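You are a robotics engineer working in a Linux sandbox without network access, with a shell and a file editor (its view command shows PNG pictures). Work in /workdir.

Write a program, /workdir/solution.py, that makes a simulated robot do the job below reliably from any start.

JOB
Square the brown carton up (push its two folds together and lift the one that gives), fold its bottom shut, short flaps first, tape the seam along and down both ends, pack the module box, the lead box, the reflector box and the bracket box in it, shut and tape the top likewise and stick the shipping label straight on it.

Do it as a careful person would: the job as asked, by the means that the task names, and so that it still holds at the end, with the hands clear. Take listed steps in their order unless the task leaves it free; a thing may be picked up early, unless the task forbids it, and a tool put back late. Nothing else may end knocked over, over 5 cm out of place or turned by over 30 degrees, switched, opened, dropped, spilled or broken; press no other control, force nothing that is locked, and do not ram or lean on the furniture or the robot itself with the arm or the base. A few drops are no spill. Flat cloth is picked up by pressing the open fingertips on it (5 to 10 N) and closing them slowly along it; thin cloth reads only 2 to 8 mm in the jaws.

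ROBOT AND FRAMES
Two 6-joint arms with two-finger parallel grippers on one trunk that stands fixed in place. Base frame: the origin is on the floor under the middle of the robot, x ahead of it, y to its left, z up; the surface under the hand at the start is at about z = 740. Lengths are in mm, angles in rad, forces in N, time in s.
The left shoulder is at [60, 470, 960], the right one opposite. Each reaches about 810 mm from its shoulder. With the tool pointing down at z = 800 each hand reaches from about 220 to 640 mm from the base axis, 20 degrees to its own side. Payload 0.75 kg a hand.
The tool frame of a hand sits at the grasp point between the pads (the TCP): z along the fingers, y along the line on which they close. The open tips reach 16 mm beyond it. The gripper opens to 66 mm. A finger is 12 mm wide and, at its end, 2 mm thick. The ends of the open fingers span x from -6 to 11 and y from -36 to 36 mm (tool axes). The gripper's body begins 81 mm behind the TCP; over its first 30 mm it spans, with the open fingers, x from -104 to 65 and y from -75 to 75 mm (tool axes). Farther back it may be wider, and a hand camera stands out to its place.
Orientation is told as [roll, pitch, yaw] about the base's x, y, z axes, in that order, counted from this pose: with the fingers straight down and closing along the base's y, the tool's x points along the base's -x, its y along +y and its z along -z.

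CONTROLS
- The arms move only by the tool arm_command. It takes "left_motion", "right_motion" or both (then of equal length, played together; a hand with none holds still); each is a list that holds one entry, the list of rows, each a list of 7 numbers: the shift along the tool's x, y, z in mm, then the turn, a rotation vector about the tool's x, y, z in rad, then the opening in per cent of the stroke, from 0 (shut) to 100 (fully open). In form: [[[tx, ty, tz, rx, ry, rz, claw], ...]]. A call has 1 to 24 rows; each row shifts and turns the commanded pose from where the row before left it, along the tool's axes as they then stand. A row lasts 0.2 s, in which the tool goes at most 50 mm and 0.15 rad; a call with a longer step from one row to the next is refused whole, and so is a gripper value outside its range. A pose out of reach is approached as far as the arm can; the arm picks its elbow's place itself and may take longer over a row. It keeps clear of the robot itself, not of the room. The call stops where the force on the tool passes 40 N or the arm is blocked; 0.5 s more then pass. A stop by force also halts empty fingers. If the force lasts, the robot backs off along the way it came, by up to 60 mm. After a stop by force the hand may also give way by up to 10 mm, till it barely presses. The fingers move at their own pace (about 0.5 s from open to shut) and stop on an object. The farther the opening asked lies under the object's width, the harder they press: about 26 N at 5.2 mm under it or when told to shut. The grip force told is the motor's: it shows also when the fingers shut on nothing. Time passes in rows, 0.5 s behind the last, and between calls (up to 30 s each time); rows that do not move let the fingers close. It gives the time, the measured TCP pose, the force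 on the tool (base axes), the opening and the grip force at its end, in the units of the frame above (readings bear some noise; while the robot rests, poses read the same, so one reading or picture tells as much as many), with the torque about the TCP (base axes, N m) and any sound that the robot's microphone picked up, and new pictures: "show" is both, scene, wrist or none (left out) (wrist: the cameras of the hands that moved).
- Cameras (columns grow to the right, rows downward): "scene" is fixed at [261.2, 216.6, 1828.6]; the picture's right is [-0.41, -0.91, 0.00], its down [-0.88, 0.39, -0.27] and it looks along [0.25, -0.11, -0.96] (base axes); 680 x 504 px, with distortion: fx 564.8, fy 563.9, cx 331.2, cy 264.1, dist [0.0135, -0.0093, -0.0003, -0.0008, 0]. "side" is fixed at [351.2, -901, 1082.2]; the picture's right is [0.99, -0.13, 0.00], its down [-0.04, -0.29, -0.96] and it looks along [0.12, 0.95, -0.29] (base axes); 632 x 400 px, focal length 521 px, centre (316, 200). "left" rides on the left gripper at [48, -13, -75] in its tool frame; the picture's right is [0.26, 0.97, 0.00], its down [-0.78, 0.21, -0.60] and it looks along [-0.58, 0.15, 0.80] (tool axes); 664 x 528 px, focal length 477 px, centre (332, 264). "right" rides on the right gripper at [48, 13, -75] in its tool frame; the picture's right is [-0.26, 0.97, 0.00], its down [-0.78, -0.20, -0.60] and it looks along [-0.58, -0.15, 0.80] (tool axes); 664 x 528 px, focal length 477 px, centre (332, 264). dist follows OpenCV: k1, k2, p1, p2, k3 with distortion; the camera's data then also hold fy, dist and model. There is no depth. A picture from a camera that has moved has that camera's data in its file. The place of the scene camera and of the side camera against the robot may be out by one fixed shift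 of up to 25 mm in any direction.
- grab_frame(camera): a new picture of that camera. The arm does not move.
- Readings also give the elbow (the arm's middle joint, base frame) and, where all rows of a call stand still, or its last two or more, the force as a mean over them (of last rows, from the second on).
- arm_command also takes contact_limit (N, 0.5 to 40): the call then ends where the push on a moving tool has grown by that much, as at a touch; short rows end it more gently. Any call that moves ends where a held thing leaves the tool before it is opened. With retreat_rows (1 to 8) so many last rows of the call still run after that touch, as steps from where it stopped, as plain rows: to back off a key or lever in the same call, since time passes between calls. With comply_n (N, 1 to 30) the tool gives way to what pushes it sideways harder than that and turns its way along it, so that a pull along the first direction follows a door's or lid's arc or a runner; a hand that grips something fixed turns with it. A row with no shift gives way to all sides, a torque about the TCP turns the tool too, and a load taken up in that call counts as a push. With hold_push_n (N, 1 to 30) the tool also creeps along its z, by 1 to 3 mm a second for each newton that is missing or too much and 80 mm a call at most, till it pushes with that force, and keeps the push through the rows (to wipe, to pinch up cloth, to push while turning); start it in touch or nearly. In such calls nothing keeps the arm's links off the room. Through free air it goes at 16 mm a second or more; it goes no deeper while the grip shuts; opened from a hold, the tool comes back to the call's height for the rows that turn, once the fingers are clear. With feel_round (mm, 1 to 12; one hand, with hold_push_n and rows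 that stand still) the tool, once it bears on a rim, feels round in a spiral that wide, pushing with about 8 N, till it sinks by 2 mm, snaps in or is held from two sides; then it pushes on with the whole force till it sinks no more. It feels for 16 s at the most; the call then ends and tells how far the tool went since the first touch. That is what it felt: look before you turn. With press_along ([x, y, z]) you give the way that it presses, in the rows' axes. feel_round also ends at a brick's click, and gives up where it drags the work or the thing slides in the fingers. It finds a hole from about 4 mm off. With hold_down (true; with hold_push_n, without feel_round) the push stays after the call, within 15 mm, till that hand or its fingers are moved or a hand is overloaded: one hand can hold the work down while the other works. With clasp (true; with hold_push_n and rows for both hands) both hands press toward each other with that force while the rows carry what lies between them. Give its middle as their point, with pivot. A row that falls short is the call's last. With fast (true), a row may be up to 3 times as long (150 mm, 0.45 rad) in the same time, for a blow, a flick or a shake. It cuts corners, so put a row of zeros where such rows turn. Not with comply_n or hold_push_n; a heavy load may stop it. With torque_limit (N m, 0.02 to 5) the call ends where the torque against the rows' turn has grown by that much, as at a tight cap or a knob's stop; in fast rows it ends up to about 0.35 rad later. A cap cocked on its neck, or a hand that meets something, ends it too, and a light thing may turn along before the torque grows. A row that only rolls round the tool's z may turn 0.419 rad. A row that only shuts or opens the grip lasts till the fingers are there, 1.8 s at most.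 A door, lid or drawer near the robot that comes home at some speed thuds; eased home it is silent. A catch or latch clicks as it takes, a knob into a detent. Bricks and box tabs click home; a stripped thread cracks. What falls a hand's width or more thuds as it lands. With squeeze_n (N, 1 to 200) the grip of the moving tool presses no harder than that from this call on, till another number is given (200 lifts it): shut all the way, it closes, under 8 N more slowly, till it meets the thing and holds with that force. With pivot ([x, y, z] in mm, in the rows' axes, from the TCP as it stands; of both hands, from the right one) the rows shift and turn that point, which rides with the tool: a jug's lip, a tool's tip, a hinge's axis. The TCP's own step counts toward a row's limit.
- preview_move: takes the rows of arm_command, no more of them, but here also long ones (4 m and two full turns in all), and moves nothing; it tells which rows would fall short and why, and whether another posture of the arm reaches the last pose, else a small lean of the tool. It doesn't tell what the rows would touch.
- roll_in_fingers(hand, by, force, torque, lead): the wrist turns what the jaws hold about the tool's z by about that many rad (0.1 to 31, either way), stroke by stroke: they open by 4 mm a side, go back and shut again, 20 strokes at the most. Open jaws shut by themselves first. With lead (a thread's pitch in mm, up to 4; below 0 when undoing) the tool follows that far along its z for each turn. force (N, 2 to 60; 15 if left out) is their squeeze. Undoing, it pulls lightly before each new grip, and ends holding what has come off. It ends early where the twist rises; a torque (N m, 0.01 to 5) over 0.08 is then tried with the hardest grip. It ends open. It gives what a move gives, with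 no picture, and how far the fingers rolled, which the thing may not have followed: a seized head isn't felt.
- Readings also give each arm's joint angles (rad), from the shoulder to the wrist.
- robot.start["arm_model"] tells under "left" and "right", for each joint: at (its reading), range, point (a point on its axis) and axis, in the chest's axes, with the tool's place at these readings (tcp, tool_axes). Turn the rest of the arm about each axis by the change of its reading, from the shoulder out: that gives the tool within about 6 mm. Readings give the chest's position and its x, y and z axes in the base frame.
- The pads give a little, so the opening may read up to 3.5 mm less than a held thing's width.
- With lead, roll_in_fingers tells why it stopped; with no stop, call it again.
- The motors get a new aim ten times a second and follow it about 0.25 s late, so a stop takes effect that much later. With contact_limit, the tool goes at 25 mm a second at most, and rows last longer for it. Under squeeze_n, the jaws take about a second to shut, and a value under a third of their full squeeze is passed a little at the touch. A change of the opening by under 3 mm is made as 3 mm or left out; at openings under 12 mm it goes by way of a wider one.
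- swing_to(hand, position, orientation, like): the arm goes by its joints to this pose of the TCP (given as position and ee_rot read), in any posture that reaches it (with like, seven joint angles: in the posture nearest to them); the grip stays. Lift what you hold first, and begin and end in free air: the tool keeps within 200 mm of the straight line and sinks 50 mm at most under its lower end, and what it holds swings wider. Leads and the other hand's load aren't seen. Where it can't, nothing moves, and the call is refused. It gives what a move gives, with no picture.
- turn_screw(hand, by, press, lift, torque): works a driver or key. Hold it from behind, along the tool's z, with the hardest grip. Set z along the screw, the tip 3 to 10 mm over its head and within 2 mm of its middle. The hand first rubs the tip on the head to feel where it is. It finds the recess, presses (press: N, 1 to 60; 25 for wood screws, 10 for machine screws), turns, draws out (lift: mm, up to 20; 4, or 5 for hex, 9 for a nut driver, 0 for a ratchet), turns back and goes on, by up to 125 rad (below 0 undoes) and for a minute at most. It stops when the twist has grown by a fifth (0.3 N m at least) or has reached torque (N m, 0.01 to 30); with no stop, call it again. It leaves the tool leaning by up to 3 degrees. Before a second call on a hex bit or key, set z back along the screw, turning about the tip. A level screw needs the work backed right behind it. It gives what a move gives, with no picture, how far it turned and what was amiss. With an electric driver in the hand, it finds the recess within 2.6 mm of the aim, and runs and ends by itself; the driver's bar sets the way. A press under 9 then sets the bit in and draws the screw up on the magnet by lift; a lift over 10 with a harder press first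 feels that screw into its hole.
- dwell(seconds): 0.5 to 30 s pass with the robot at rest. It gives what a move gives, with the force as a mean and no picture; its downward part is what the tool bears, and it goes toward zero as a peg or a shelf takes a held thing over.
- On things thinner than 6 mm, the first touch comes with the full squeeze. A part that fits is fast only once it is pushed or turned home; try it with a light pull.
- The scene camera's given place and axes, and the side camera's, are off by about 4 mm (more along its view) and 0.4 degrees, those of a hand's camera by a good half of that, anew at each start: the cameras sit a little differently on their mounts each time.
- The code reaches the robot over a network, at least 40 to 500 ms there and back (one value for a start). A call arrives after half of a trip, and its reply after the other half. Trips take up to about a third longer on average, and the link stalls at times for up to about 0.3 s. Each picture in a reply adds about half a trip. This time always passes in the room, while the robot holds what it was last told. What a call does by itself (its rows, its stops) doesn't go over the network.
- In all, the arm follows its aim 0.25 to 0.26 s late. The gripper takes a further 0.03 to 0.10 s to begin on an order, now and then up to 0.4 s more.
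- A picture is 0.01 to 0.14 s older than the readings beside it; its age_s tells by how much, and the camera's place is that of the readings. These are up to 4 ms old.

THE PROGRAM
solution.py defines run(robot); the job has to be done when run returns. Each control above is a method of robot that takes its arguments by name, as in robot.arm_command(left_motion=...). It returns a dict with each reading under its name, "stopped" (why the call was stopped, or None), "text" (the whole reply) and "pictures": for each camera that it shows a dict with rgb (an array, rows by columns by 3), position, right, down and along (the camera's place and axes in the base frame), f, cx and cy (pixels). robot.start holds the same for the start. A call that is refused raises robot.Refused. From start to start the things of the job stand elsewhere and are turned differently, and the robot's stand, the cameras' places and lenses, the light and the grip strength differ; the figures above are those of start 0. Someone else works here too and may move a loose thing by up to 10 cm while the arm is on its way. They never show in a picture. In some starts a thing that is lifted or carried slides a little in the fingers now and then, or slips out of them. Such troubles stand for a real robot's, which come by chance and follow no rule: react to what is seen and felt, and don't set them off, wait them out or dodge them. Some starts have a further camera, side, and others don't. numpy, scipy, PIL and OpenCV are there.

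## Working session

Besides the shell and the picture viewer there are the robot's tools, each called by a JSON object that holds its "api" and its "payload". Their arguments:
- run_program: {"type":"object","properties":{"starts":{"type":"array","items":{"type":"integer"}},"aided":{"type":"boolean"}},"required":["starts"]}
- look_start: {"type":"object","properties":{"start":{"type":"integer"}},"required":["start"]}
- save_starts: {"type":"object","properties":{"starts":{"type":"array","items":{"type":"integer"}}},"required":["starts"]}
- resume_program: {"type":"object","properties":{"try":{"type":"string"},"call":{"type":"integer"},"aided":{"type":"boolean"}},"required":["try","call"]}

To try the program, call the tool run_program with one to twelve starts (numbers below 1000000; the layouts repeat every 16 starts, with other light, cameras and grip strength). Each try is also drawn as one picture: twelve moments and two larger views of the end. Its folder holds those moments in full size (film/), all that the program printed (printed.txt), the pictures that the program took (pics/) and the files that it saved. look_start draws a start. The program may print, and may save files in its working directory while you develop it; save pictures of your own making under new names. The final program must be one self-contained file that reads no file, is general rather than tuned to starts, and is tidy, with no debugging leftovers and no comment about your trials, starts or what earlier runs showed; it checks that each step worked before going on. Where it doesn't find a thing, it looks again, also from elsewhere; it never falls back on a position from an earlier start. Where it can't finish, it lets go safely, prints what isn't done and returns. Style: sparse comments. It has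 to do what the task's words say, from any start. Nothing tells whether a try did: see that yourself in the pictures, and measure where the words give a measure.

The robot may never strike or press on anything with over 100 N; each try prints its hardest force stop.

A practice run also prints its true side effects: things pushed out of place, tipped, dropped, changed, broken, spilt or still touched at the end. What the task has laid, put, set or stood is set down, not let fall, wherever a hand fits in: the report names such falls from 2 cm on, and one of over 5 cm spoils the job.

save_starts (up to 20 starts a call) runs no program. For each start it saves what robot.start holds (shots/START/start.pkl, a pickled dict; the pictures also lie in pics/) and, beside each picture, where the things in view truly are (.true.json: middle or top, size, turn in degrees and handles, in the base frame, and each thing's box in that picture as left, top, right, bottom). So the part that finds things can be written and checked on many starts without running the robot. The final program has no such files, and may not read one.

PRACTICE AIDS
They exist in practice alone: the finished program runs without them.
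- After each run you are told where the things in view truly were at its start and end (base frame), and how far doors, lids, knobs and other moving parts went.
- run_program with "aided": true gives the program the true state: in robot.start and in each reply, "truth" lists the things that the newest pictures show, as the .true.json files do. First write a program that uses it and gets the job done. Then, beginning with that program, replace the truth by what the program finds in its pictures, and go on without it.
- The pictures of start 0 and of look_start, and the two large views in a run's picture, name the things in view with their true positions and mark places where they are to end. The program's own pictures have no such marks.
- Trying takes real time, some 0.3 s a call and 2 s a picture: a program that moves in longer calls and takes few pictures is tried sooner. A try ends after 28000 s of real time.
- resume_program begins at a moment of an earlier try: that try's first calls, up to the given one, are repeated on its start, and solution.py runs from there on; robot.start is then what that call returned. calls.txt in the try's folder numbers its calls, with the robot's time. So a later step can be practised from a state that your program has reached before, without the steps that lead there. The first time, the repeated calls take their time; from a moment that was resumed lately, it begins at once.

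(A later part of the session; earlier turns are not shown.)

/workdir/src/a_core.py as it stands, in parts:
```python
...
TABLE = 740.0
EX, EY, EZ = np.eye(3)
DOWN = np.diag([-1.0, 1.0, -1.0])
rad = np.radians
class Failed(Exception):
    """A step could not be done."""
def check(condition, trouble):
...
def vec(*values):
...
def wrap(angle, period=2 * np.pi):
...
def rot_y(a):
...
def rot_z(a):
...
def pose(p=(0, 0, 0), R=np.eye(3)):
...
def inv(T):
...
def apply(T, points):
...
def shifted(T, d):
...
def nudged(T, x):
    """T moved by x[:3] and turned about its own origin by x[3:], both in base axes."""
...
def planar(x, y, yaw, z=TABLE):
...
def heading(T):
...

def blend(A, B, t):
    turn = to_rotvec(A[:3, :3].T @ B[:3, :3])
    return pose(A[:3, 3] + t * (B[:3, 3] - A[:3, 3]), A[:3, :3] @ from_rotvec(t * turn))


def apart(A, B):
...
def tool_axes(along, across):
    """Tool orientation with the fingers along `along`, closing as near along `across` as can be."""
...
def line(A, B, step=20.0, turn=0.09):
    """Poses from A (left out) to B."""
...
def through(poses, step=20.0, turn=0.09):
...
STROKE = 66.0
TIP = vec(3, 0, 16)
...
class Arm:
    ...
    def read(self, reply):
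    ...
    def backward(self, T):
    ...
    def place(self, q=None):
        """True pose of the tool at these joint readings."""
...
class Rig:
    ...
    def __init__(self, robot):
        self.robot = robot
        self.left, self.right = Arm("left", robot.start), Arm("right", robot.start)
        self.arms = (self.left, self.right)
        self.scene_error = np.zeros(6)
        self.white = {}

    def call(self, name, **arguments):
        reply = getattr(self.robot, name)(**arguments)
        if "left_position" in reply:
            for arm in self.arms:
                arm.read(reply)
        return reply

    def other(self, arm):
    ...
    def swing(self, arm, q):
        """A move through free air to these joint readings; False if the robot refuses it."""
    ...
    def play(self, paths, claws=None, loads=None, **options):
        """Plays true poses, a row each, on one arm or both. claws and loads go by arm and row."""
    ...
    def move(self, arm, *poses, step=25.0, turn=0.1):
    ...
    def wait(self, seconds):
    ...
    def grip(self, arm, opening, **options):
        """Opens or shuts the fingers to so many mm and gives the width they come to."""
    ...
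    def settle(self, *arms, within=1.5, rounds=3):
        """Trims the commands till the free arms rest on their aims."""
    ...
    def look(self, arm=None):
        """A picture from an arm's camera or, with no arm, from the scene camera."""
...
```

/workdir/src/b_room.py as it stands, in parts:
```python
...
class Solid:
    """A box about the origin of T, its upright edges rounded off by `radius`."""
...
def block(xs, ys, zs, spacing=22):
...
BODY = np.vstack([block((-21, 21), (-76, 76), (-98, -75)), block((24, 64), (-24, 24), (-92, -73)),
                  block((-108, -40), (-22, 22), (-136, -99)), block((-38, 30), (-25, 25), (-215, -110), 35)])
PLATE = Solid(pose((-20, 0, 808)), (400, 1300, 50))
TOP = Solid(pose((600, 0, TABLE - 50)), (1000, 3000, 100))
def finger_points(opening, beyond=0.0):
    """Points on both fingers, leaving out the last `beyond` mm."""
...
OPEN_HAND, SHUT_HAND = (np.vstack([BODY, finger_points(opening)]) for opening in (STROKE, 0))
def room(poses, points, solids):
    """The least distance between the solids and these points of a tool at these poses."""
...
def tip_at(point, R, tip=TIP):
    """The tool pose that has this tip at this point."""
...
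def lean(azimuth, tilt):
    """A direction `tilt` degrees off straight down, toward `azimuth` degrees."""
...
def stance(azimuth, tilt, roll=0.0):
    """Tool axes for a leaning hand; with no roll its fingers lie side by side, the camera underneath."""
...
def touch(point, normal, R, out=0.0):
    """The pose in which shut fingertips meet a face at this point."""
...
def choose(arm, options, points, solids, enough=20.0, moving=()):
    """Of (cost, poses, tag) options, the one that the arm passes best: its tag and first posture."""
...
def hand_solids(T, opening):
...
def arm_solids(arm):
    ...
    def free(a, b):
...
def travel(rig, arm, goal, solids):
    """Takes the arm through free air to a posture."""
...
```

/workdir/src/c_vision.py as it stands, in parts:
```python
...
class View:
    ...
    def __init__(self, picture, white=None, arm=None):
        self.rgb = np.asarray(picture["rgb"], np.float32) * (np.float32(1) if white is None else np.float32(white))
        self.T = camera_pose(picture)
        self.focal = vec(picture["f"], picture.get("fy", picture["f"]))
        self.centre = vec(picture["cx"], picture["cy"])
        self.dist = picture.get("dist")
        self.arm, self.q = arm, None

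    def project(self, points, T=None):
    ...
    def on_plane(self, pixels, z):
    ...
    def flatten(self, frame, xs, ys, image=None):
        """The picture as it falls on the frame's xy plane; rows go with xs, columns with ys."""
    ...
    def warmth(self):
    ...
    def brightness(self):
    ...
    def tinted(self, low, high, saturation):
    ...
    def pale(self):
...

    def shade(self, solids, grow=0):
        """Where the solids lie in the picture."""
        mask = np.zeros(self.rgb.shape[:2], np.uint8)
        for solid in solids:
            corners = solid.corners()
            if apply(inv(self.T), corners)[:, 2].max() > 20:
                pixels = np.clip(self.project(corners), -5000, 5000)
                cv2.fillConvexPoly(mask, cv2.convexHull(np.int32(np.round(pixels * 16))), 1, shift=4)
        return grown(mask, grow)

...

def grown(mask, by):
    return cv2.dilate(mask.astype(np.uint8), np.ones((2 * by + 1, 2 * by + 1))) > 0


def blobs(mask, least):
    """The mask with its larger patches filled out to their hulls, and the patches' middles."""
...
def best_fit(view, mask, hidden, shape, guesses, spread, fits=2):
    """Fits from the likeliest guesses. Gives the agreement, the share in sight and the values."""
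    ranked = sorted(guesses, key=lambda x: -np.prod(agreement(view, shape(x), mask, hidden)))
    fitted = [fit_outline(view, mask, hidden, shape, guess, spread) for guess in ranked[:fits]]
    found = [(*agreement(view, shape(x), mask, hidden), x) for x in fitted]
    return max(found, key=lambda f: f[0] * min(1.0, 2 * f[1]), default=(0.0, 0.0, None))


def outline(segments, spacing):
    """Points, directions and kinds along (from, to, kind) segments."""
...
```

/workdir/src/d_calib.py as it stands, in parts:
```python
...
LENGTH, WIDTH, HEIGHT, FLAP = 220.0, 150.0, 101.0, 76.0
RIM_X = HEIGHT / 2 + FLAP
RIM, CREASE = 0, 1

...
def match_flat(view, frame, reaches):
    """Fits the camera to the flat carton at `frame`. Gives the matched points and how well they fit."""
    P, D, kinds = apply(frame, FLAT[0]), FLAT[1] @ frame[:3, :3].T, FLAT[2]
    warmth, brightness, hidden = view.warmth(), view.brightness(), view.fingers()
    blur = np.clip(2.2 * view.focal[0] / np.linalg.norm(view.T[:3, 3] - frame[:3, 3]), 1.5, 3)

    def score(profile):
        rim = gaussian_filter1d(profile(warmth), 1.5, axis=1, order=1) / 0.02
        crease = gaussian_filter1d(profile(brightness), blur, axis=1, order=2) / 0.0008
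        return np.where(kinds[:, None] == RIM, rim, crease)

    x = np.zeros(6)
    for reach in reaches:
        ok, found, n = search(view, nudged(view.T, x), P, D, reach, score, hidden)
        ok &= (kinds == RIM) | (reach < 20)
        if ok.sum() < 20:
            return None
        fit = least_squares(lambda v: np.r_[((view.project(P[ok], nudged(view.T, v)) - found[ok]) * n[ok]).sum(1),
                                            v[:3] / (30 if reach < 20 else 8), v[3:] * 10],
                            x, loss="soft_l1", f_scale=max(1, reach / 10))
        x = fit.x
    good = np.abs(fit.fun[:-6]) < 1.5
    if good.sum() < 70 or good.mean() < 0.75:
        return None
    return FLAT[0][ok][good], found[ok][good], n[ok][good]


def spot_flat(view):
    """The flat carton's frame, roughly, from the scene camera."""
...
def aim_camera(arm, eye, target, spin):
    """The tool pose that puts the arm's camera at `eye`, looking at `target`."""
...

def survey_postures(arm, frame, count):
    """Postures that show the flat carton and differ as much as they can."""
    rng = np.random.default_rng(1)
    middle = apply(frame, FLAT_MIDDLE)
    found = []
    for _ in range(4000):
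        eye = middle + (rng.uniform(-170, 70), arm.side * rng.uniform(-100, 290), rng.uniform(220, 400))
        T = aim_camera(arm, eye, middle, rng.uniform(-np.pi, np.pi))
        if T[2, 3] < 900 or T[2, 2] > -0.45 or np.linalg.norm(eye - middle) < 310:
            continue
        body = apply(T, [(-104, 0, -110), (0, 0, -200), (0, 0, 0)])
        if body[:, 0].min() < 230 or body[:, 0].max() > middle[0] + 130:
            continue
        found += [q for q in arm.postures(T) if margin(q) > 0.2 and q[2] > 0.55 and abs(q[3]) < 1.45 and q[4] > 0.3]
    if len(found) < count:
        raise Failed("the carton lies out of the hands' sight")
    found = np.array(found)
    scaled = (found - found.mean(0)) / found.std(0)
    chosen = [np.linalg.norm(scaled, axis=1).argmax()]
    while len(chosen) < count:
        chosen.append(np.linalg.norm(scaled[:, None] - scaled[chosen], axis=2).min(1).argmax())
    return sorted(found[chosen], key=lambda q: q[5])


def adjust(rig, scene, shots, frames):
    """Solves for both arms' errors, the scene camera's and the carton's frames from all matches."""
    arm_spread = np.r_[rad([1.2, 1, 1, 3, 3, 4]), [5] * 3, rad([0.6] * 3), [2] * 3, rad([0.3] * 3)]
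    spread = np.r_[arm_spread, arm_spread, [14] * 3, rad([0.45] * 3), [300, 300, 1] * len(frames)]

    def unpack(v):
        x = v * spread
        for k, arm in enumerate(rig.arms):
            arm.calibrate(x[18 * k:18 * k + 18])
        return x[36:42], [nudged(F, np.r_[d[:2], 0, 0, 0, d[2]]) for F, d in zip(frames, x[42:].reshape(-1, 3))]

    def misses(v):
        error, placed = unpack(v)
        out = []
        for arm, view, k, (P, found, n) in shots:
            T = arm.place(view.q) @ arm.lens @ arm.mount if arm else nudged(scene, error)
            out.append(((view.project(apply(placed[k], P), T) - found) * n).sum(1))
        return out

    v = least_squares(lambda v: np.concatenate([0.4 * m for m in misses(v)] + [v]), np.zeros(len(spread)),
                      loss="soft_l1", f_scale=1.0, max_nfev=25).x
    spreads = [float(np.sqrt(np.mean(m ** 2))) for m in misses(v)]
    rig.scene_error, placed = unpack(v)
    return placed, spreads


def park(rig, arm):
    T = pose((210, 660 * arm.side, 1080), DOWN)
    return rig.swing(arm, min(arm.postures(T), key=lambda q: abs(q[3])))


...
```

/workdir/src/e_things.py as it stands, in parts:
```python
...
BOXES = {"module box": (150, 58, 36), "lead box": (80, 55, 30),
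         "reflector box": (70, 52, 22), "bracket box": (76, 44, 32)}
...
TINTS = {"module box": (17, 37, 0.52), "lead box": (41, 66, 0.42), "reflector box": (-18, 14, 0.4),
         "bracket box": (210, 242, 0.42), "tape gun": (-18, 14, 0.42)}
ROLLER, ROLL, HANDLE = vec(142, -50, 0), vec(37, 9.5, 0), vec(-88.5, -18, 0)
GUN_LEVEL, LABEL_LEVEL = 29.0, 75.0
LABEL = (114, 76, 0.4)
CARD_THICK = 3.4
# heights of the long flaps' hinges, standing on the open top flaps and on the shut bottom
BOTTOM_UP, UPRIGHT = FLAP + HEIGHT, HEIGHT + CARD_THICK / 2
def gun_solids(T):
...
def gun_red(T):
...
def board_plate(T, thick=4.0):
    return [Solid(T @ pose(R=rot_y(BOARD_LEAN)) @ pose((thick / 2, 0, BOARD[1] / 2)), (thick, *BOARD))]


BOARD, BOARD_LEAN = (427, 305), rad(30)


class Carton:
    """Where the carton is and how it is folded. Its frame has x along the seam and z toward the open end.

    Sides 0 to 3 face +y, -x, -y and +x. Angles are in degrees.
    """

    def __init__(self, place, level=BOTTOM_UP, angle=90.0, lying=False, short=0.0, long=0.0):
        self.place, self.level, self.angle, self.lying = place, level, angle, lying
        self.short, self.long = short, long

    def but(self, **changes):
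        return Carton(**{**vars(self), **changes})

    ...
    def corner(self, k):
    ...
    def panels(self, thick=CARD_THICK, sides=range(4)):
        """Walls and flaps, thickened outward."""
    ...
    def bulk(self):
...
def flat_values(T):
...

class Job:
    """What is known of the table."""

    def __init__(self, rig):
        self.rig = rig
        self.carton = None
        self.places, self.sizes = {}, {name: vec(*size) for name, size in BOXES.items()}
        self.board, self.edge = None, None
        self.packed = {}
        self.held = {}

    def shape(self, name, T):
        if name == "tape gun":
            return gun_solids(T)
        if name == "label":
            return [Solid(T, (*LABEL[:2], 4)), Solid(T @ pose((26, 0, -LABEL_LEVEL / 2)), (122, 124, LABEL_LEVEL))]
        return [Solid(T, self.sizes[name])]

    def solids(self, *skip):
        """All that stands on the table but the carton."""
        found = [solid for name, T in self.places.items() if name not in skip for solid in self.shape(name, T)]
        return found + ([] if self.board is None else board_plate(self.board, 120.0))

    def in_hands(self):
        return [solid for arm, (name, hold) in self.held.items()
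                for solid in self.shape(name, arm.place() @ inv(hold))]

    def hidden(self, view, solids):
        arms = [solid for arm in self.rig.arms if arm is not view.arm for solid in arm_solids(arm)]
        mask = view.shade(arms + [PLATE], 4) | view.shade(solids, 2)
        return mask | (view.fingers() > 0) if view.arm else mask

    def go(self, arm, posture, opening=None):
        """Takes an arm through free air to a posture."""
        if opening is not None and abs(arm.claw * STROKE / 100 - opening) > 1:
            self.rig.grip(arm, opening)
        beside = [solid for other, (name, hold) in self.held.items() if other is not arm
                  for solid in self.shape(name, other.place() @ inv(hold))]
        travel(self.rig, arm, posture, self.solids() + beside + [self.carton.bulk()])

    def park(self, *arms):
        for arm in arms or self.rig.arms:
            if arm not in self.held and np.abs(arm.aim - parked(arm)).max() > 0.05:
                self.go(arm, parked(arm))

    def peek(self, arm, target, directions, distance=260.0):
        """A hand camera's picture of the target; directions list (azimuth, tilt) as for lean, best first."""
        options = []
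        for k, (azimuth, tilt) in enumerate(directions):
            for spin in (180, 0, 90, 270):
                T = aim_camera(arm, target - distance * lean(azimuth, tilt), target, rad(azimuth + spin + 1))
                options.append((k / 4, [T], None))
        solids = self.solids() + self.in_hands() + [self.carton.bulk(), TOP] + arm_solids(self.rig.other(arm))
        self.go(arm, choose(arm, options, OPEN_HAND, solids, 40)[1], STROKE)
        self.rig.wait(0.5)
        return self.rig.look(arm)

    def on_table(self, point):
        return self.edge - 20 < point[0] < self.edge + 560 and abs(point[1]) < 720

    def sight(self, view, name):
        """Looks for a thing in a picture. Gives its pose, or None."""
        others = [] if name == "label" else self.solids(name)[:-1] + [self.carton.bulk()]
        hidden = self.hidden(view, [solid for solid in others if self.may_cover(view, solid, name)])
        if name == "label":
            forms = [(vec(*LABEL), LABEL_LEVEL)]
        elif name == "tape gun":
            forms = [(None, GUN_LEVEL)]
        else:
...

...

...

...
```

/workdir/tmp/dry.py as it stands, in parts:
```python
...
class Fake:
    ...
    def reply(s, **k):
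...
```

```bash
cd /workdir; python3 - <<'E'
p='/workdir/src/c_vision.py'; s=open(p).read()
i=s.index('    def shade('); j=s.index('def grown(')
s=s[:i]+'''    def cover(self, bodies):
        """Where convex bodies, given by their corners, lie in the picture."""
        mask = np.zeros(self.rgb.shape[:2], np.uint8)
        for corners in bodies:
            if apply(inv(self.T), corners)[:, 2].max() > 20:
                pixels = np.clip(self.project(corners), -5000, 5000)
                cv2.fillConvexPoly(mask, cv2.convexHull(np.int32(np.round(pixels * 16))), 1, shift=4)
        return mask > 0

    def shade(self, solids):
        return self.cover(solid.corners() for solid in solids)

    def fingers(self):
        """Where a hand's own fingers fill its picture."""
        if not self.arm:
            return np.zeros(self.rgb.shape[:2], bool)
        points = apply(self.T @ inv(self.arm.mount), finger_points(self.opening))
        near = grown(self.cover([points[0::2], points[1::2]]), 6)
        dark = (self.rgb.sum(2) < 190) & (np.abs(self.warmth()) < 0.06) & grown(near, 70)
        return near | grown(cv2.morphologyEx(np.uint8(dark), cv2.MORPH_OPEN, np.ones((15, 15))), 4)


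'''+s[j:]
s=s.replace("        self.arm, self.q = arm, None\n","        self.arm, self.opening, self.q = arm, arm and arm.width, None\n")
s=s.replace("key=lambda f: f[0] * min(1.0, 2 * f[1])","key=lambda f: f[0] * f[1] ** 0.25")
open(p,'w').write(s)

p='/workdir/src/d_calib.py'; s=open(p).read()
s=s.replace("hidden = view.warmth(), view.brightness(), view.fingers()","hidden = view.warmth(), view.brightness(), np.float32(view.fingers())")
s=s.replace("def survey_postures(arm, frame, count):","def survey_postures(arm, frame, count, rng):").replace("    rng = np.random.default_rng(1)\n","")
s=s.replace('''    if len(found) < count:
        raise Failed("the carton lies out of the hands' sight")
''','''    check(len(found) >= count, "the carton lies out of the hands' sight")
''')
s=s.replace("def adjust(rig, scene, shots, frames):","def adjust(rig, scene, shots, frame):").replace("the scene camera's and the carton's frames from all matches","the scene camera's and the carton's place from all matches").replace("[300, 300, 1] * len(frames)]","300, 300, 1]")
s=s.replace("[nudged(F, np.r_[d[:2], 0, 0, 0, d[2]]) for F, d in zip(frames, x[42:].reshape(-1, 3))]","nudged(frame, np.r_[x[42:44], 0, 0, 0, x[44]])")
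s=s.replace('''        for arm, view, k, (P, found, n) in shots:
            T = arm.place(view.q) @ arm.lens @ arm.mount if arm else nudged(scene, error)
            out.append(((view.project(apply(placed[k], P), T) - found) * n).sum(1))''','''        for view, (P, found, n) in shots:
            arm = view.arm
            T = arm.place(view.q) @ arm.lens @ arm.mount if arm else nudged(scene, error)
            out.append(((view.project(apply(placed, P), T) - found) * n).sum(1))''')
i=s.index('def park(rig, arm)')
s=s[:i]+'''def parked(arm):
    return min(arm.backward(pose((210, 660 * arm.side, 1080), DOWN)), key=lambda q: abs(q[3]))


def scene_of_flat(rig):
    """The scene picture with the arms aside, the flat carton's frame and its matched outline."""
    for arm in rig.arms:
        if np.abs(arm.aim - parked(arm)).max() > 0.05:
            check(rig.swing(arm, parked(arm)), f"the {arm.name} arm cannot swing aside")
    view = rig.look()
    frame = spot_flat(view)
    match = frame is not None and match_flat(view, frame, (14, 8, 5, 4))
    check(match, "the flat carton is not in sight")
    return view, frame, match


def card_colour(view, match):
    hull = cv2.convexHull(np.int32(match[1]))
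    inside = cv2.fillConvexPoly(np.zeros(view.rgb.shape[:2], np.uint8), hull, 1) > 0
    return np.median(view.rgb[inside & ~view.fingers()], axis=0)


def calibrate(job):
    """Calibrates arms, cameras and their colours on the flat carton."""
    rig = job.rig
    rig.scene_error = np.zeros(6)
    view, frame, match = scene_of_flat(rig)
    shots = [(view, match)]
    for arm in rig.arms:
        for q in survey_postures(arm, frame, 8, job.rng):
            if rig.swing(arm, q):
                rig.wait(0.5)
                view = rig.look(arm)
                match = match_flat(view, frame, (80, 50, 30, 16, 8, 6))
                shots += [(view, match)] * bool(match)
        check(sum(view.arm is arm for view, _ in shots) >= 5, f"the {arm.name} camera saw too little of the carton")
        check(apart(scene_of_flat(rig)[1], frame)[0] < 7, "the carton was moved")
    frame, spreads = adjust(rig, shots[0][0].T, shots, frame)
    check(np.median(spreads) < 1.5 and max(spreads) < 4, "the cameras disagree")
    for name, arm in (("scene", None), ("left", rig.left), ("right", rig.right)):
        rig.white[name] = CARD / np.median([card_colour(*shot) for shot in shots if shot[0].arm is arm], axis=0)
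    job.carton = Carton(frame, angle=2.0, lying=True)
'''
s=s.replace("RIM, CREASE = 0, 1","CARD = vec(170, 140, 103)\nRIM, CREASE = 0, 1")
open(p,'w').write(s)

p='/workdir/src/e_things.py'; s=open(p).read()
s=s.replace('''

BOARD, BOARD_LEAN = (427, 305), rad(30)
''','').replace("LABEL = (114, 76, 0.4)\n","LABEL = (114, 76, 0.4)\nBOARD, BOARD_LEAN = (427, 305), rad(30)\n").replace("(thick, *BOARD))]\n","(thick, *BOARD))]\n\n",1).replace("\n\n\n\nclass Carton","\n\n\nclass Carton")
i=s.index('class Job:')
s=s[:i]+'''class Job:
    """What is known of the table, and the looking that keeps it up to date."""

    def __init__(self, rig):
        self.rig = rig
        self.rng = np.random.default_rng(1)
        self.carton = self.board = self.edge = None
        self.places, self.sizes = {}, {name: vec(*size) for name, size in BOXES.items()}
        self.loose = ["tape gun", "label", *BOXES]
        self.packed = {}
        self.held = {}

    def shape(self, name, T):
        if name == "tape gun":
            return gun_solids(T)
        if name == "label":
            return [Solid(T, (*LABEL[:2], 4)), Solid(T @ pose((26, 0, -LABEL_LEVEL / 2)), (122, 124, LABEL_LEVEL))]
        return [Solid(T, self.sizes[name])]

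    def things(self, *skip):
        return [solid for name, T in self.places.items() if name not in skip for solid in self.shape(name, T)]

    def solids(self, *skip):
        """All that stands on the table but the carton."""
        return self.things(*skip) + board_plate(self.board, 120.0)

    def in_hands(self, skip=None):
        return [solid for arm, (name, hold) in self.held.items() if arm is not skip
                for solid in self.shape(name, arm.place() @ inv(hold))]

    def take_up(self, arm, name, hold, points, weight):
        self.held[arm] = name, hold
        self.places.pop(name, None)
        arm.carried = apply(inv(hold), points)
        arm.load = [(-weight * EZ, apply(inv(hold), points.mean(0)))]

    def let_go(self, arm):
        self.held.pop(arm, None)
        arm.carried, arm.load = np.zeros((0, 3)), []

    def go(self, arm, posture, opening=None):
        """Takes an arm through free air to a posture."""
        if opening is not None and abs(arm.claw * STROKE / 100 - opening) > 1:
            self.rig.grip(arm, opening)
        travel(self.rig, arm, posture, self.solids() + self.in_hands(arm) + [self.carton.bulk()])

    def park(self, *arms):
        for arm in arms or self.rig.arms:
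            if arm not in self.held and np.abs(arm.aim - parked(arm)).max() > 0.05:
                self.go(arm, parked(arm))

    def peek(self, arm, target, directions, distance=260.0):
        """A hand camera's picture of the target; directions list (azimuth, tilt) as for lean, best first."""
        options = []
        for k, (azimuth, tilt) in enumerate(directions):
            for spin in (180, 0, 90, 270):
                T = aim_camera(arm, target - distance * lean(azimuth, tilt), target, rad(azimuth + spin + 1))
                options.append((k / 4, [T], None))
        solids = self.solids() + self.in_hands() + [self.carton.bulk(), TOP] + arm_solids(self.rig.other(arm))
        self.go(arm, choose(arm, options, OPEN_HAND, solids, 40)[1], STROKE)
        self.rig.wait(0.5)
        return self.rig.look(arm)

    def overlook(self, arm, target):
        """A picture of the target from above, on the arm's side of it."""
        toward = azimuth_of(target - arm.shoulder)
        return self.peek(arm, target, [(toward + turn, tilt) for tilt in (30, 45, 15) for turn in (0, 30, -30)], 330)

    def hidden(self, view, solids):
        arms = [solid for arm in self.rig.arms if arm is not view.arm for solid in arm_solids(arm)]
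        return grown(view.shade(arms + [PLATE]), 4) | grown(view.shade(solids), 2) | view.fingers()

    def on_table(self, point):
        return self.edge - 20 < point[0] < self.edge + 560 and abs(point[1]) < 680

    def sight(self, view, name):
        """Looks for a thing in a picture, first where it was. Tells whether it is in sight."""
        alike = [] if name == "label" else self.things(name, "label") + self.in_hands()
        hidden = self.hidden(view, alike + [self.carton.bulk()])
        mask, middles = blobs((view.pale() if name == "label" else view.tinted(*TINTS[name])) & ~hidden, 120)
        if name in BOXES:
            a, b, c = BOXES[name]
            forms = [(size, size[2] / 2) for size in (self.sizes[name], *map(np.array, ((a, b, c), (a, c, b), (b, c, a))))]
        else:
            forms = [(LABEL, LABEL_LEVEL) if name == "label" else (None, GUN_LEVEL)]

        def guesses(size, level):
            points = [view.on_plane(middle, TABLE + (2 * level - 4 if size is None else level)) for middle in middles]
            yaws = rad(np.arange(-180, 180, 15) if size is None else np.arange(-90, 90, 30))
            return [vec(*(p - rot_z(yaw) @ ROLL * (size is None))[:2], yaw)
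                    for p in points if self.on_table(p) for yaw in yaws]

        trials = [(*forms[0], [flat_values(self.places[name])], 0.45)] if name in self.places else []
        for size, level, starts, least in trials + [(*form, guesses(*form), 0.8) for form in forms]:
            def shape(x):
                T = planar(*x, TABLE + level)
                return gun_red(T) if size is None else [Solid(T, size)]

            fit, share, x = best_fit(view, mask, hidden, shape, starts, (30, 30, 0.5), 3)
            if fit > 0.82 and share > least:
                self.places[name] = planar(*x, TABLE + level)
                if name in BOXES:
                    self.sizes[name] = size
                elif name == "label":
                    self.places[name] = toward_feeder(view, self.places[name])
                return True
        return False

    def sight_carton(self, view, expected, free=(), wide=True):
        """Fits each of these cartons to a picture, with some of its angles free. Gives the best, or None."""
        mask = cv2.GaussianBlur(view.warmth(), (0, 0), 0.7) > 0.052
        hidden = self.hidden(view, self.things("label") + self.in_hands())
        spread = (30, 30, 0.3, *[15] * len(free))
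        shifts = [np.r_[dx, dy, rad(turn), [0] * len(free)] for dx in range(-120, 121, 40)
                  for dy in range(-120, 121, 40) for turn in (-40, -20, 0, 20, 40)]
        best = (0.88, None)
        for steps in ([0], shifts)[:1 + wide]:
            for carton in expected:
                def moved(x):
                    return carton.but(place=planar(*x[:3]), **dict(zip(free, x[3:])))

                first = np.r_[flat_values(carton.place), [getattr(carton, name) for name in free]]
                fit, share, x = best_fit(view, mask, hidden, lambda v: moved(v).seen(),
                                         [first + step for step in steps], spread, 4)
                if fit > best[0] and share > 0.3:
                    best = (fit, moved(x))
            if best[0] > 0.93:
                break
        return best[1]

    def sight_fixtures(self, view):
        """Finds the table's front edge and the instruction board."""
        xs, ys = np.arange(120, 420, 2.0), np.arange(-450, 450, 4.0)
        top = view.flatten(pose((0, 0, TABLE)), xs, ys, np.float32(view.tinted(185, 240, 0.09)))
        self.edge = xs[np.argmax(np.convolve(top.mean(1) > 0.25, np.ones(10))[9:] > 9.5)]
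        guesses = [vec(self.edge + dx, y, 0) for dx in (440, 490, 540) for y in range(-200, 201, 80)]
        fit, _, x = best_fit(view, blobs(view.pale(), 6000)[0], self.hidden(view, []),
                             lambda v: board_plate(planar(*v)), guesses, (40, 60, 0.2))
        check(fit > 0.75, "the instruction board is not in sight")
        self.board = planar(*x)

    def glance(self):
        """Makes sure, from where the arms are, that nothing has been moved meanwhile."""
        view, before = self.rig.look(), dict(self.places)
        for name, T in before.items():
            if name in self.loose and self.sight(view, name):
                check(apart(T, self.places[name])[0] < 25, f"the {name} was moved")
                self.places[name] = T
        seen = self.sight_carton(view, [self.carton], wide=False)
        if seen is None:
            seen = self.sight_carton(view, [self.carton])
        check(seen is None or apart(seen.place, self.carton.place)[0] < 25, "the carton was moved")

    def find(self, name, view):
        """Finds a thing in the scene picture or, failing that, with the hands' cameras."""
        if self.sight(view, name):
            return
        spots = [vec(self.edge + dx, y, TABLE) for y in (300, -300, 500, -500, 100, -100) for dx in (120, 300)]
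        for spot in ([self.places[name][:3, 3]] if name in self.places else []) + spots:
            arm = self.rig.left if spot[1] > 0 else self.rig.right
            try:
                found = arm not in self.held and self.sight(self.overlook(arm, spot), name)
            except Failed:
                continue
            self.park(arm)
            if found:
                return
        raise Failed(f"the {name} is nowhere in sight")

    def survey(self, *expected, free=(), wanted=()):
        """Stands back and looks at the whole table. The carton has to be one of those expected."""
        self.park()
        view, expected = self.rig.look(), expected or [self.carton]
        for _ in range(2):
            for name in self.loose:
                self.sight(view, name)
            seen = self.sight_carton(view, expected, free)
            if seen is None or apart(seen.place, self.carton.place)[0] < 25:
                break
            self.carton = seen
        for arm in self.rig.arms:
            if seen is None and arm not in self.held:
                seen = self.sight_carton(self.overlook(arm, self.carton.bulk().T[:3, 3]), expected, free)
                self.park(arm)
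        check(seen, "the carton is not as it should be")
        self.carton = seen
        for name in wanted:
            self.find(name, view)


def toward_feeder(view, T):
    """The label's frame, turned so that its x points to the dark feeder under it."""
    ends = [view.flatten(T, side * np.arange(63.0, 78, 3), np.arange(-40.0, 41, 8)).mean() for side in (1, -1)]
    return T if ends[0] <= ends[1] else T @ pose(R=rot_z(np.pi))


def take_stock(job):
    job.sight_fixtures(job.rig.look())
    job.survey(wanted=job.loose)
'''
open(p,'w').write(s)
p='/workdir/src/a_core.py'; s=open(p).read()
s=s.replace('''def blend(A, B, t):''','''def azimuth_of(direction):
    return np.degrees(np.arctan2(direction[1], direction[0]))


def blend(A, B, t):''')
s=s.replace('''        self.white = {}
''','''        self.white = {}
        self.heard = ""
''').replace('''        if "left_position" in reply:
''','''        self.heard += " ".join(row for row in reply["text"].splitlines() if row.startswith("heard"))
        if "left_position" in reply:
''')
open(p,'w').write(s)
E
cat > src/f_square.py <<'E'


# ---------------------------------------------------------------- squaring up

PIN_Y = -15.0


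def lower_finger(azimuth, tilt, up, opening):
    """Axes and lower fingertip of a leaning hand that has one finger above the other."""
    return tool_axes(lean(azimuth, tilt), up * EZ), vec(3, -up * max(opening / 2 + 1.3, 2.25), 16)


def held_at(frame, point, finger):
    return frame @ tip_at(point, *finger)


def tip_of(arm, frame, finger):
    return apply(inv(frame) @ arm.place(), finger[1])


def feel_table(rig, frame, spots):
    """The heights at which fingertips read when they rest on the table; spots: {arm: (x, y, finger)}."""
    for z, step in ((8, 12), (-3, 3)):
        rig.play({arm: line(arm.goal(), held_at(frame, (x, y, z), finger), step) for arm, (x, y, finger) in spots.items()})
    rig.play({arm: [arm.goal()] * 2 for arm in spots},
             loads={arm: [[(4 * EZ, spot[2][1])]] * 2 for arm, spot in spots.items()})
    heights = [tip_of(arm, frame, spot[2])[2] for arm, spot in spots.items()]
    check(np.abs(heights).max() < 6.5, "a fingertip has not come down on the table")
    return heights


def right_fold(angle):
    return vec(0, -LENGTH / 2 - WIDTH * np.cos(rad(angle)), WIDTH * np.sin(rad(angle)))


def under_fold(x, angle):
    """Where a fingertip bears on the lower wall, just inside the right fold."""
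    slope = rad(max(angle, 42))
    return np.maximum(right_fold(angle) + (x, 13 * np.cos(slope), -13 * np.sin(slope)), (-np.inf, -np.inf, 0))


def plan_fold_grip(job, arm, frames):
    y = LENGTH / 2 if arm.side > 0 else right_fold(job.carton.angle)[1]
    options = []
    for x in (-30, -60, 0, 30, -90):
        for tilt in (14, 5, 24):
            for up in (1, -1):
                finger = lower_finger(-90 * arm.side, tilt, up, 0)
                spots = [(frames[0], 14, 70), (frames[0], 14, 0), (frames[1], 10, 0), (frames[1], 10, 70)]
                poses = [held_at(F, (x, y + arm.side * out, z), finger) for F, out, z in spots]
                options.append((abs(x + 30) / 60 + abs(tilt - 14) / 30, poses[:2] + line(*poses[1:3]) + poses[3:], (x, y, finger)))
    return choose(arm, options, SHUT_HAND, job.solids(), 12)


def plan_pin(job, F):
    options = []
    for azimuth in (0, -10):
        for up in (1, -1):
            steep, flat = (lower_finger(azimuth, tilt, up, 0) for tilt in (30, 47))
            poses = [held_at(F, (x, PIN_Y, z), finger) for x, z, finger in
                     ((-138, 50, steep), (-138, 0, steep), (-123, 4, flat), (-140, 20, flat))]
            options.append((-azimuth / 10 - up / 4, poses, (steep, flat)))
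    return choose(job.rig.left, options, SHUT_HAND, job.solids(), 10)


def plan_lift(job, F):
    options = []
    for x in (-105, -85):
        for azimuth in (90, 75, 60):
            for tilt in (42, 36):
                for up in (1, -1):
                    finger = lower_finger(azimuth, tilt, up, STROKE)
                    spots = [(x, -268, 70), (x, -268, 0)] + [under_fold(x, a) for a in (2, 20, 45, 70, 90, 112)]
                    cost = (x + 105) / 30 + (90 - azimuth) / 40 + (42 - tilt) / 12 - up / 10
                    options.append((cost, [held_at(F, spot, finger) for spot in spots], (x, finger)))
    return choose(job.rig.right, options, OPEN_HAND, job.solids(), 12)


def plan_stand(job, lying):
    """The left hand's way from the pinch on the upper flap till the carton stands on its top flaps."""
    F = lying.place
    standing = lying.but(place=F @ planar(-40, -40, -np.pi / 2, 0), lying=False)
    first, last = (carton.frame() @ pose((0, 0, RIM_X + z)) for carton, z in ((lying, 0), (standing, 2)))
    way = [shifted(blend(first, last, t), (20 * np.sin(np.pi * t) ** 0.5 + 45 * np.sin(np.pi * t)) * EZ)
           for t in np.linspace(0, 1, 13)[2:-1]] + [last]
    rim = apply(lying.flap(0, 0), (0, 0, FLAP - 20))
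    options = []
    for azimuth in (-30, -20, -40, -10):
        for shift in (20, 50, -10):
            for up in (1, -1):
                pinch = pose(rim + shift * F[:3, 1], F[:3, :3] @ tool_axes(lean(azimuth, 90), up * EZ))
                pitched = nudged(pinch, np.r_[0, 0, 0, F[:3, 1] * rad(12)])
                poses = [pitched @ pose((0, 0, -50)), pitched] + [T @ inv(first) @ pinch for T in way]
                poses.append(poses[-1] @ pose((0, 0, -50)))
                options.append((abs(azimuth + 30) / 40 + abs(shift - 20) / 60, poses, poses))
    return standing, *choose(job.rig.left, options, OPEN_HAND, job.solids() + [TOP])


def plan_flat_place(job):
    """Where the flat carton has to lie for both hands to open it and stand it up."""
    here = job.carton.place
    rim = inv(here) @ job.carton.bulk().T
    points = apply(rim, block(*[(-half, half) for half in job.carton.bulk().size / 2], 18))
    least = min(8.0, room([here], points, job.solids()) - 2)
    options = [(0.0, here)] if 455 < here[0, 3] < 482 and abs(heading(here)) < rad(4) else []
    for x in (468, 456, 478):
        for y in here[1, 3] + np.arange(-90, 91, 15):
            for yaw in (0, 6, -6):
                F = planar(x, y, rad(yaw))
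                spare = room([F], points, job.solids())
                if spare > least and room(line(here, F, 15, 0.05), points, job.solids()) > least:
                    cost = abs(x - 468) / 30 + abs(y - 60) / 100 + abs(yaw) / 8 + 2 * max(0, 1 - spare / 35) ** 2
                    options.append((cost + 0.1, F))
    for _, F in sorted(options, key=lambda option: option[0])[:25]:
        try:
            plan_pin(job, F), plan_lift(job, F), plan_stand(job, job.carton.but(place=F, angle=46))
            return F, F is not here and [plan_fold_grip(job, arm, (here, F)) for arm in job.rig.arms]
        except Failed:
            continue
    raise Failed("there is no room to open the carton")


def slide_flat(job):
    """Takes the flat carton between the fingertips by its two folds and slides it to where it is opened."""
    rig = job.rig
    job.survey(free=("angle",))
    if job.carton.angle < 6:
        job.survey(job.carton.but(angle=2.0))
    here = job.carton.place
    target, plans = plan_flat_place(job)
    if not plans:
        return
    grips = {arm: grip for arm, (grip, _) in zip(rig.arms, plans)}
    for arm, (_, posture) in zip(rig.arms, plans):
        job.go(arm, posture, 0)
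    job.glance()
    heights = feel_table(rig, here, {arm: (x, y + 14 * arm.side, finger) for arm, (x, y, finger) in grips.items()})

    def both(F, out, up):
        return {arm: held_at(F, (x, y + arm.side * out, z + up), finger)
                for (arm, (x, y, finger)), z in zip(grips.items(), heights)}

    def go(F, out, up, step):
        rig.play({arm: line(arm.goal(), T, step) for arm, T in both(F, out, up).items()})

    go(here, 14, 1, 3)
    go(here, -2, 1, 3)
    job.carton.place = target
    rig.play({arm: [both(F, -2, 1)[arm] for F in line(here, target, 6, 0.025)] for arm in rig.arms})
    go(target, 10, 1, 4)
    go(target, 10, 70, 15)


def pin_flap(rig, F, finger, table):
    """Presses the left fingertips on the strip of the lower flap that stands out under the upper one."""
    arm = rig.left
    for x in (-123.5, -122, -125, -120.5):
        rig.move(arm, held_at(F, (-138, PIN_Y, table + 8), finger), held_at(F, (-135, PIN_Y, table + 6), finger), step=4)
        rig.settle(arm, within=0.8)
        rig.move(arm, held_at(F, (x - 1.5, PIN_Y, table + 5.5), finger), step=2)
        rig.move(arm, held_at(F, (x, PIN_Y, table + 2), finger), step=1.5)
        arm.load = [(14 * EZ, finger[1])]
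        rig.play({arm: [arm.goal()] * 2})
        if 1.3 < tip_of(arm, F, finger)[2] - table < 5.2:
            return x
        arm.load = []
        rig.move(arm, shifted(arm.goal(), 12 * EZ), step=4)
    raise Failed("the fingertips do not get onto the lower flap")


def lift_fold(job):
    """Holds the lower wall down, lifts the right fold and pushes it toward the left one till the creases give."""
    rig = job.rig
    left, right = rig.arms
    seen = job.sight_carton(job.overlook(left, apply(job.carton.place, (-60, -50, 0))), [job.carton])
    check(seen and apart(seen.place, job.carton.place)[0] < 25, "the flat carton is not where it was slid")
    job.carton, F = seen, seen.place
    (steep, flat), pin_posture = plan_pin(job, F)
    (x, finger), lift_posture = plan_lift(job, F)
    job.go(left, pin_posture, 0)
    job.go(right, lift_posture, STROKE)
    job.glance()
    pin_table, table = feel_table(rig, F, {left: (-138, PIN_Y, steep), right: (x, -268, finger)})
    pinned = pin_flap(rig, F, steep, pin_table)

    def lift(*angles):
        rig.play({right: [held_at(F, under_fold(x, a) + table * EZ, finger) for a in angles]})

    def leave(angles):
        if len(angles):
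            lift(*angles)
        rig.move(right, shifted(right.goal(), F[:3, :3] @ (0, -45, 0)), shifted(right.goal(), F[:3, :3] @ (0, -60, 90)), step=15)

    def unpin():
        left.load = []
        rig.move(left, shifted(left.goal(), 8 * EZ), step=4)
        rig.move(left, *(shifted(left.goal(), F[:3, :3] @ d) for d in ((-15, 0, 6), (-28, 0, 30), (-28, 0, 120))), step=12)

    rig.move(right, held_at(F, (x, -266, table + 0.5), finger), held_at(F, under_fold(x, 2) + table * EZ, finger), step=2)
    lift(*range(3, 13))
    left.load = [(11 * EZ, steep[1])]
    rig.move(left, held_at(F, (pinned + 1, PIN_Y, pin_table + 2), flat), step=2, turn=0.03)
    lift(*range(13, 25))
    seen = job.sight_carton(rig.look(right), [job.carton.but(angle=22.0)], ("angle",), wide=False)
    if not (seen and seen.angle > 16 and apart(seen.place, F)[0] < 12):
        lift(*range(22, 1, -2))
        rig.move(right, held_at(F, (x, -268, table + 2), finger), held_at(F, (x, -268, 70), finger), step=8)
        unpin()
        raise Failed("the fold has not given")
    job.carton.angle = 46.0
    lift(*range(26, 113, 3), *range(106, 62, -6))
    unpin()
    leave(range(60, 35, -5))


def open_flat(job):
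    job.survey(job.carton, job.carton.but(angle=2.0), job.carton.but(angle=40.0), free=("angle",))
    if job.carton.angle < 35:
        slide_flat(job)
        lift_fold(job)
        job.survey(free=("angle",))
        check(job.carton.angle > 35, "the carton has fallen flat again")


def stand_up(job):
    """Pinches the upper flap and stands the carton on its top flaps."""
    rig, arm = job.rig, job.rig.left
    if job.carton.lying:
        standing, poses, posture = plan_stand(job, job.carton)
        expected = [standing.but(angle=57.0), job.carton]
        job.go(arm, posture, STROKE)
        job.glance()
        rig.move(arm, poses[1], step=15)
        try:
            check(rig.grip(arm, 0) < 12, "the fingers have not met the flap")
            rig.move(arm, *poses[2:-1], step=15, turn=0.08)
            job.carton = expected[0]
        finally:
            rig.grip(arm, 50)
            rig.move(arm, arm.goal() @ pose((0, 0, -50)))
            job.survey(*expected, free=("angle",))
    check(not job.carton.lying, "the carton does not stand")


def diagonal_of(angle):
    """The azimuth of the diagonal through the folds, against the seam."""
    return azimuth_of(Carton(None, angle=angle).corner(0))


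def squeeze(job, far):
    """Takes the standing carton's two folds between open fingers and pushes them together to this angle."""
    rig, carton = job.rig, job.carton
    middle, first = carton.place[:2, 3], carton.angle
    diagonal = (np.degrees(heading(carton.place)) + diagonal_of(first)) % 180
    goal = vec(max(400.0, job.edge + 100), middle[1])

    def state(angle, t):
        yaw = diagonal + t * (103 - diagonal) - diagonal_of(angle)
        return carton.but(place=planar(*(middle + t * (goal - middle)), rad(yaw)), angle=angle)

    def hand(arm, angle, t, out, tilt, roll):
        now, half = state(angle, t), rad(angle / 2)
        inward = 180 + angle / 2
        depth = 20 / np.tan(half) - CARD_THICK / np.sin(half) - 2.5 - out
        point = now.corner(0) + depth * lean(inward, 90) + 160 * EZ
        return now.place @ pose(R=rot_z(np.pi * (arm.side < 0))) @ tip_at(point, stance(inward, tilt, roll))

    closing = [(first, 0, out) for out in range(42, -1, -7)]
    pushing = [(first + t * (far - first), t, 0) for t in np.linspace(0, 1, 22)[1:]] + [(far, 1, 0)] * 2
    easing = [(angle, 1, 0) for angle in np.arange(far - 4, 80, -4)] + [(82, 1, 20), (82, 1, 45)]
    holds = {}
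    for arm in rig.arms:
        keys = [(first, 0, 50)] + pushing[::4] + easing[-1:]
        options = [(abs(tilt - 65) / 20 + (roll == 0) / 4, [hand(arm, *key, tilt, roll) for key in keys], (tilt, roll))
                   for tilt in (65, 55) for roll in (180, 0)]
        holds[arm], posture = choose(arm, options, OPEN_HAND, job.solids())
        job.go(arm, posture, 40)
    job.glance()
    job.carton = state(90.0, 1)
    rig.play({arm: [hand(arm, *step, *holds[arm]) for step in closing + pushing + easing] for arm in rig.arms})


def make_square(job):
    """Over-bends the creases, further each time, till the carton stays square."""
    far = 125.0
    job.survey(job.carton, job.carton.but(angle=60.0), free=("angle",))
    for _ in range(4):
        if job.carton.angle > 88:
            break
        squeeze(job, far)
        job.survey(free=("angle",))
        far = min(134.0, far + 90.5 - job.carton.angle)
    check(abs(job.carton.angle - 90) < 6, "the carton does not stay square")
E
cat > src/g_flaps.py <<'E'


# ---------------------------------------------------------------- flaps, and turning the carton

SHORT, LONG = (1, 3), (0, 2)
HAND_BUT_TIPS = np.vstack([BODY, finger_points(0, 25)])


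def sides_for(rig, carton, pair):
    """Gives each arm the one of two opposite sides that lies toward it."""
    return dict(zip(rig.arms, sorted(pair, key=lambda k: -carton.wall(k)[1, 3])))


def choose_pair(job, options, points, solids, enough=20.0):
    """Chooses for both arms from options(arm), so that the hands also keep clear of each other."""
    for first in (job.rig.right, job.rig.left):
        second = job.rig.other(first)
        try:
            (poses, tag), posture = choose(first, [(c, P, (P, tag)) for c, P, tag in options(first)], points, solids, enough)
            moving = [hand_solids(T, 0) for T in poses]
            return {first: (tag, posture), second: choose(second, options(second), points, solids, enough, moving)}
        except Failed:
            continue
    raise Failed("the two hands find no way to get there together")


def on_flap(carton, k, fold, grasp, out=0.0):
    """Shut fingertips on the outer face of a flap. grasp: the hand's turn from square on, its tilt, its closing line."""
    turn, tilt, across = grasp
    wall, flap = carton.wall(k), carton.flap(k, fold)
    tilt = np.interp(fold, [-35, 0, 90, 140], [tilt + 15, tilt, tilt, 12 + abs(turn) / 5])
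    R = wall[:3, :3] @ tool_axes(lean(turn, tilt), across)
    return touch(apply(flap, (-CARD_THICK / 2, 0, np.interp(fold, [90, 140], [56, 51]))), -flap[:3, 0], R, out)


def fold_reached(carton, k, arm):
    x, _, z = apply(inv(carton.flap(k, 0)) @ arm.place(), TIP)
    return np.degrees(np.arctan2(x, z)) + 4


def fold_flaps(job, pair, far, seconds):
    """Pushes two opposite flaps in to `far` degrees at once and holds them there, so that the creases set."""
    rig, carton = job.rig, job.carton
    sides = sides_for(rig, carton, pair)
    first = min(carton.long if pair == LONG else carton.short, 0.0) - 4
    beside = carton.panels(20, LONG) * (pair == SHORT)

    def options(arm):
        found = []
        for turn in (0, 25, -25, 50, -50):
            for tilt in (32, 45):
                for across in (EX, -EX, EY, -EY):
                    grasp = (turn, tilt, across)
                    poses = [on_flap(carton, sides[arm], first, grasp, 25)]
                    poses += [on_flap(carton, sides[arm], fold, grasp) for fold in np.linspace(first, far, 7)]
                    found.append((abs(turn) / 50 + (pair == LONG) * (abs(across[0]) + (45 - tilt) / 40), poses, grasp))
        return found

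    plans = choose_pair(job, options, HAND_BUT_TIPS, job.solids() + beside + carton.panels()[::2], 14)
    for arm, (_, posture) in plans.items():
        job.go(arm, posture, 0)
    job.glance()

    def push(steps, forces):
        rig.play({arm: [on_flap(carton, k, fold, plans[arm][0], out) for fold, out, _ in steps] for arm, k in sides.items()},
                 loads={arm: [[(-carton.flap(k, fold)[:3, 0] * forces[arm] * share, TIP)] for fold, _, share in steps]
                        for arm, k in sides.items()})

    forces = dict.fromkeys(rig.arms, 6.0 if pair == LONG else 4.0)
    push([(first, out, 0) for out in (18, 12, 6, 2)], forces)
    for begin, end in zip((first, 36, 70), (36, 70, far)):
        push([(fold, 0, np.interp(fold, [first + 4, first + 30], [0, 1])) for fold in np.linspace(begin, end, 3 + int((end - begin) / 5))], forces)
        more = dict(forces)
        for _ in range(5):
            behind = [arm for arm, k in sides.items() if fold_reached(carton, k, arm) < end - (4 if end == far else 12)]
            if not behind:
                break
            more.update({arm: more[arm] + 3 for arm in behind})
            push([(end, 0, 1)] * 2, more)
    reached = min(fold_reached(carton, k, arm) for arm, k in sides.items())
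    rig.wait(seconds)
    rest = 88.0 if pair == SHORT else 52.0
    push([(fold, 0, 0) for fold in np.arange(far - 3, rest - 30, -6)] + [(rest - 30, 15, 0), (rest - 30, 35, 0)], forces)
    check(reached > far - 14, "the flaps do not go down")
    job.carton = carton.but(**{"short" if pair == SHORT else "long": rest})


def fold_short_flaps(job):
    job.survey()
    fold_flaps(job, SHORT, 138.0 if job.carton.level == BOTTOM_UP else 135.0, 180)


def fold_long_flaps(job):
    job.survey()
    fold_flaps(job, LONG, 91.0, 120)


def spread_flaps(job):
    """Bends the long top flaps outward, to let a hand in."""
    rig = job.rig
    job.survey(free=("long",))
    carton = job.carton
    sides = sides_for(rig, carton, LONG)

    def hand(arm, fold, out, up, grasp):
        flap = carton.flap(sides[arm], fold)
        R = carton.wall(sides[arm])[:3, :3] @ tool_axes(lean(*grasp), -EY)
        return shifted(touch(apply(flap, (CARD_THICK / 2, 0, 60)), flap[:3, 0], R, out), up * EZ)

    first = min(carton.long, 0.0)
    steps = [(first, 17, up) for up in (50, 36, 24, 12, 0)] + [(first, out, 0) for out in (13, 9)]
    steps += [(fold, np.interp(fold, [-30, 0], [0, 7]), 0) for fold in np.linspace(first - 4, -64, 16)]
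    steps += [(fold, 3, 0) for fold in (-60, -52, -44, -36, -28)] + [(-22, 8, up) for up in (10, 30, 50)]
    plans = choose_pair(job, lambda arm: [(abs(turn) / 60 + tilt / 30, [hand(arm, *step, (turn, tilt)) for step in steps[::4]], (turn, tilt))
                                          for turn in (0, 50, -50) for tilt in (10, 16, 22)], SHUT_HAND, job.solids(), 12)
    for arm, (_, posture) in plans.items():
        job.go(arm, posture, 0)
    job.glance()
    job.carton = carton.but(long=-30.0)
    rig.play({arm: [hand(arm, *step, plans[arm][0]) for step in steps] for arm in rig.arms},
             loads={arm: [[(carton.flap(k, fold)[:3, 0] * np.interp(n, [7, 11, 22, 23], [0, 5, 5, 0]), TIP)]
                          for n, (fold, _, _) in enumerate(steps)] for arm, k in sides.items()})
    job.survey(free=("long",))
    check(job.carton.long < -18, "the top flaps do not stay spread")


def sweep_room(job, places):
    """The least room that the carton's walls have at these places."""
    corners = [job.carton.corner(k) for k in range(5)]
    rim = np.vstack([np.linspace(a, b, 12) for a, b in zip(corners, corners[1:])])
    return room(places, np.vstack([rim + z * EZ for z in (10, 70)]), job.solids()) - CARD_THICK


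def swivel(job, target):
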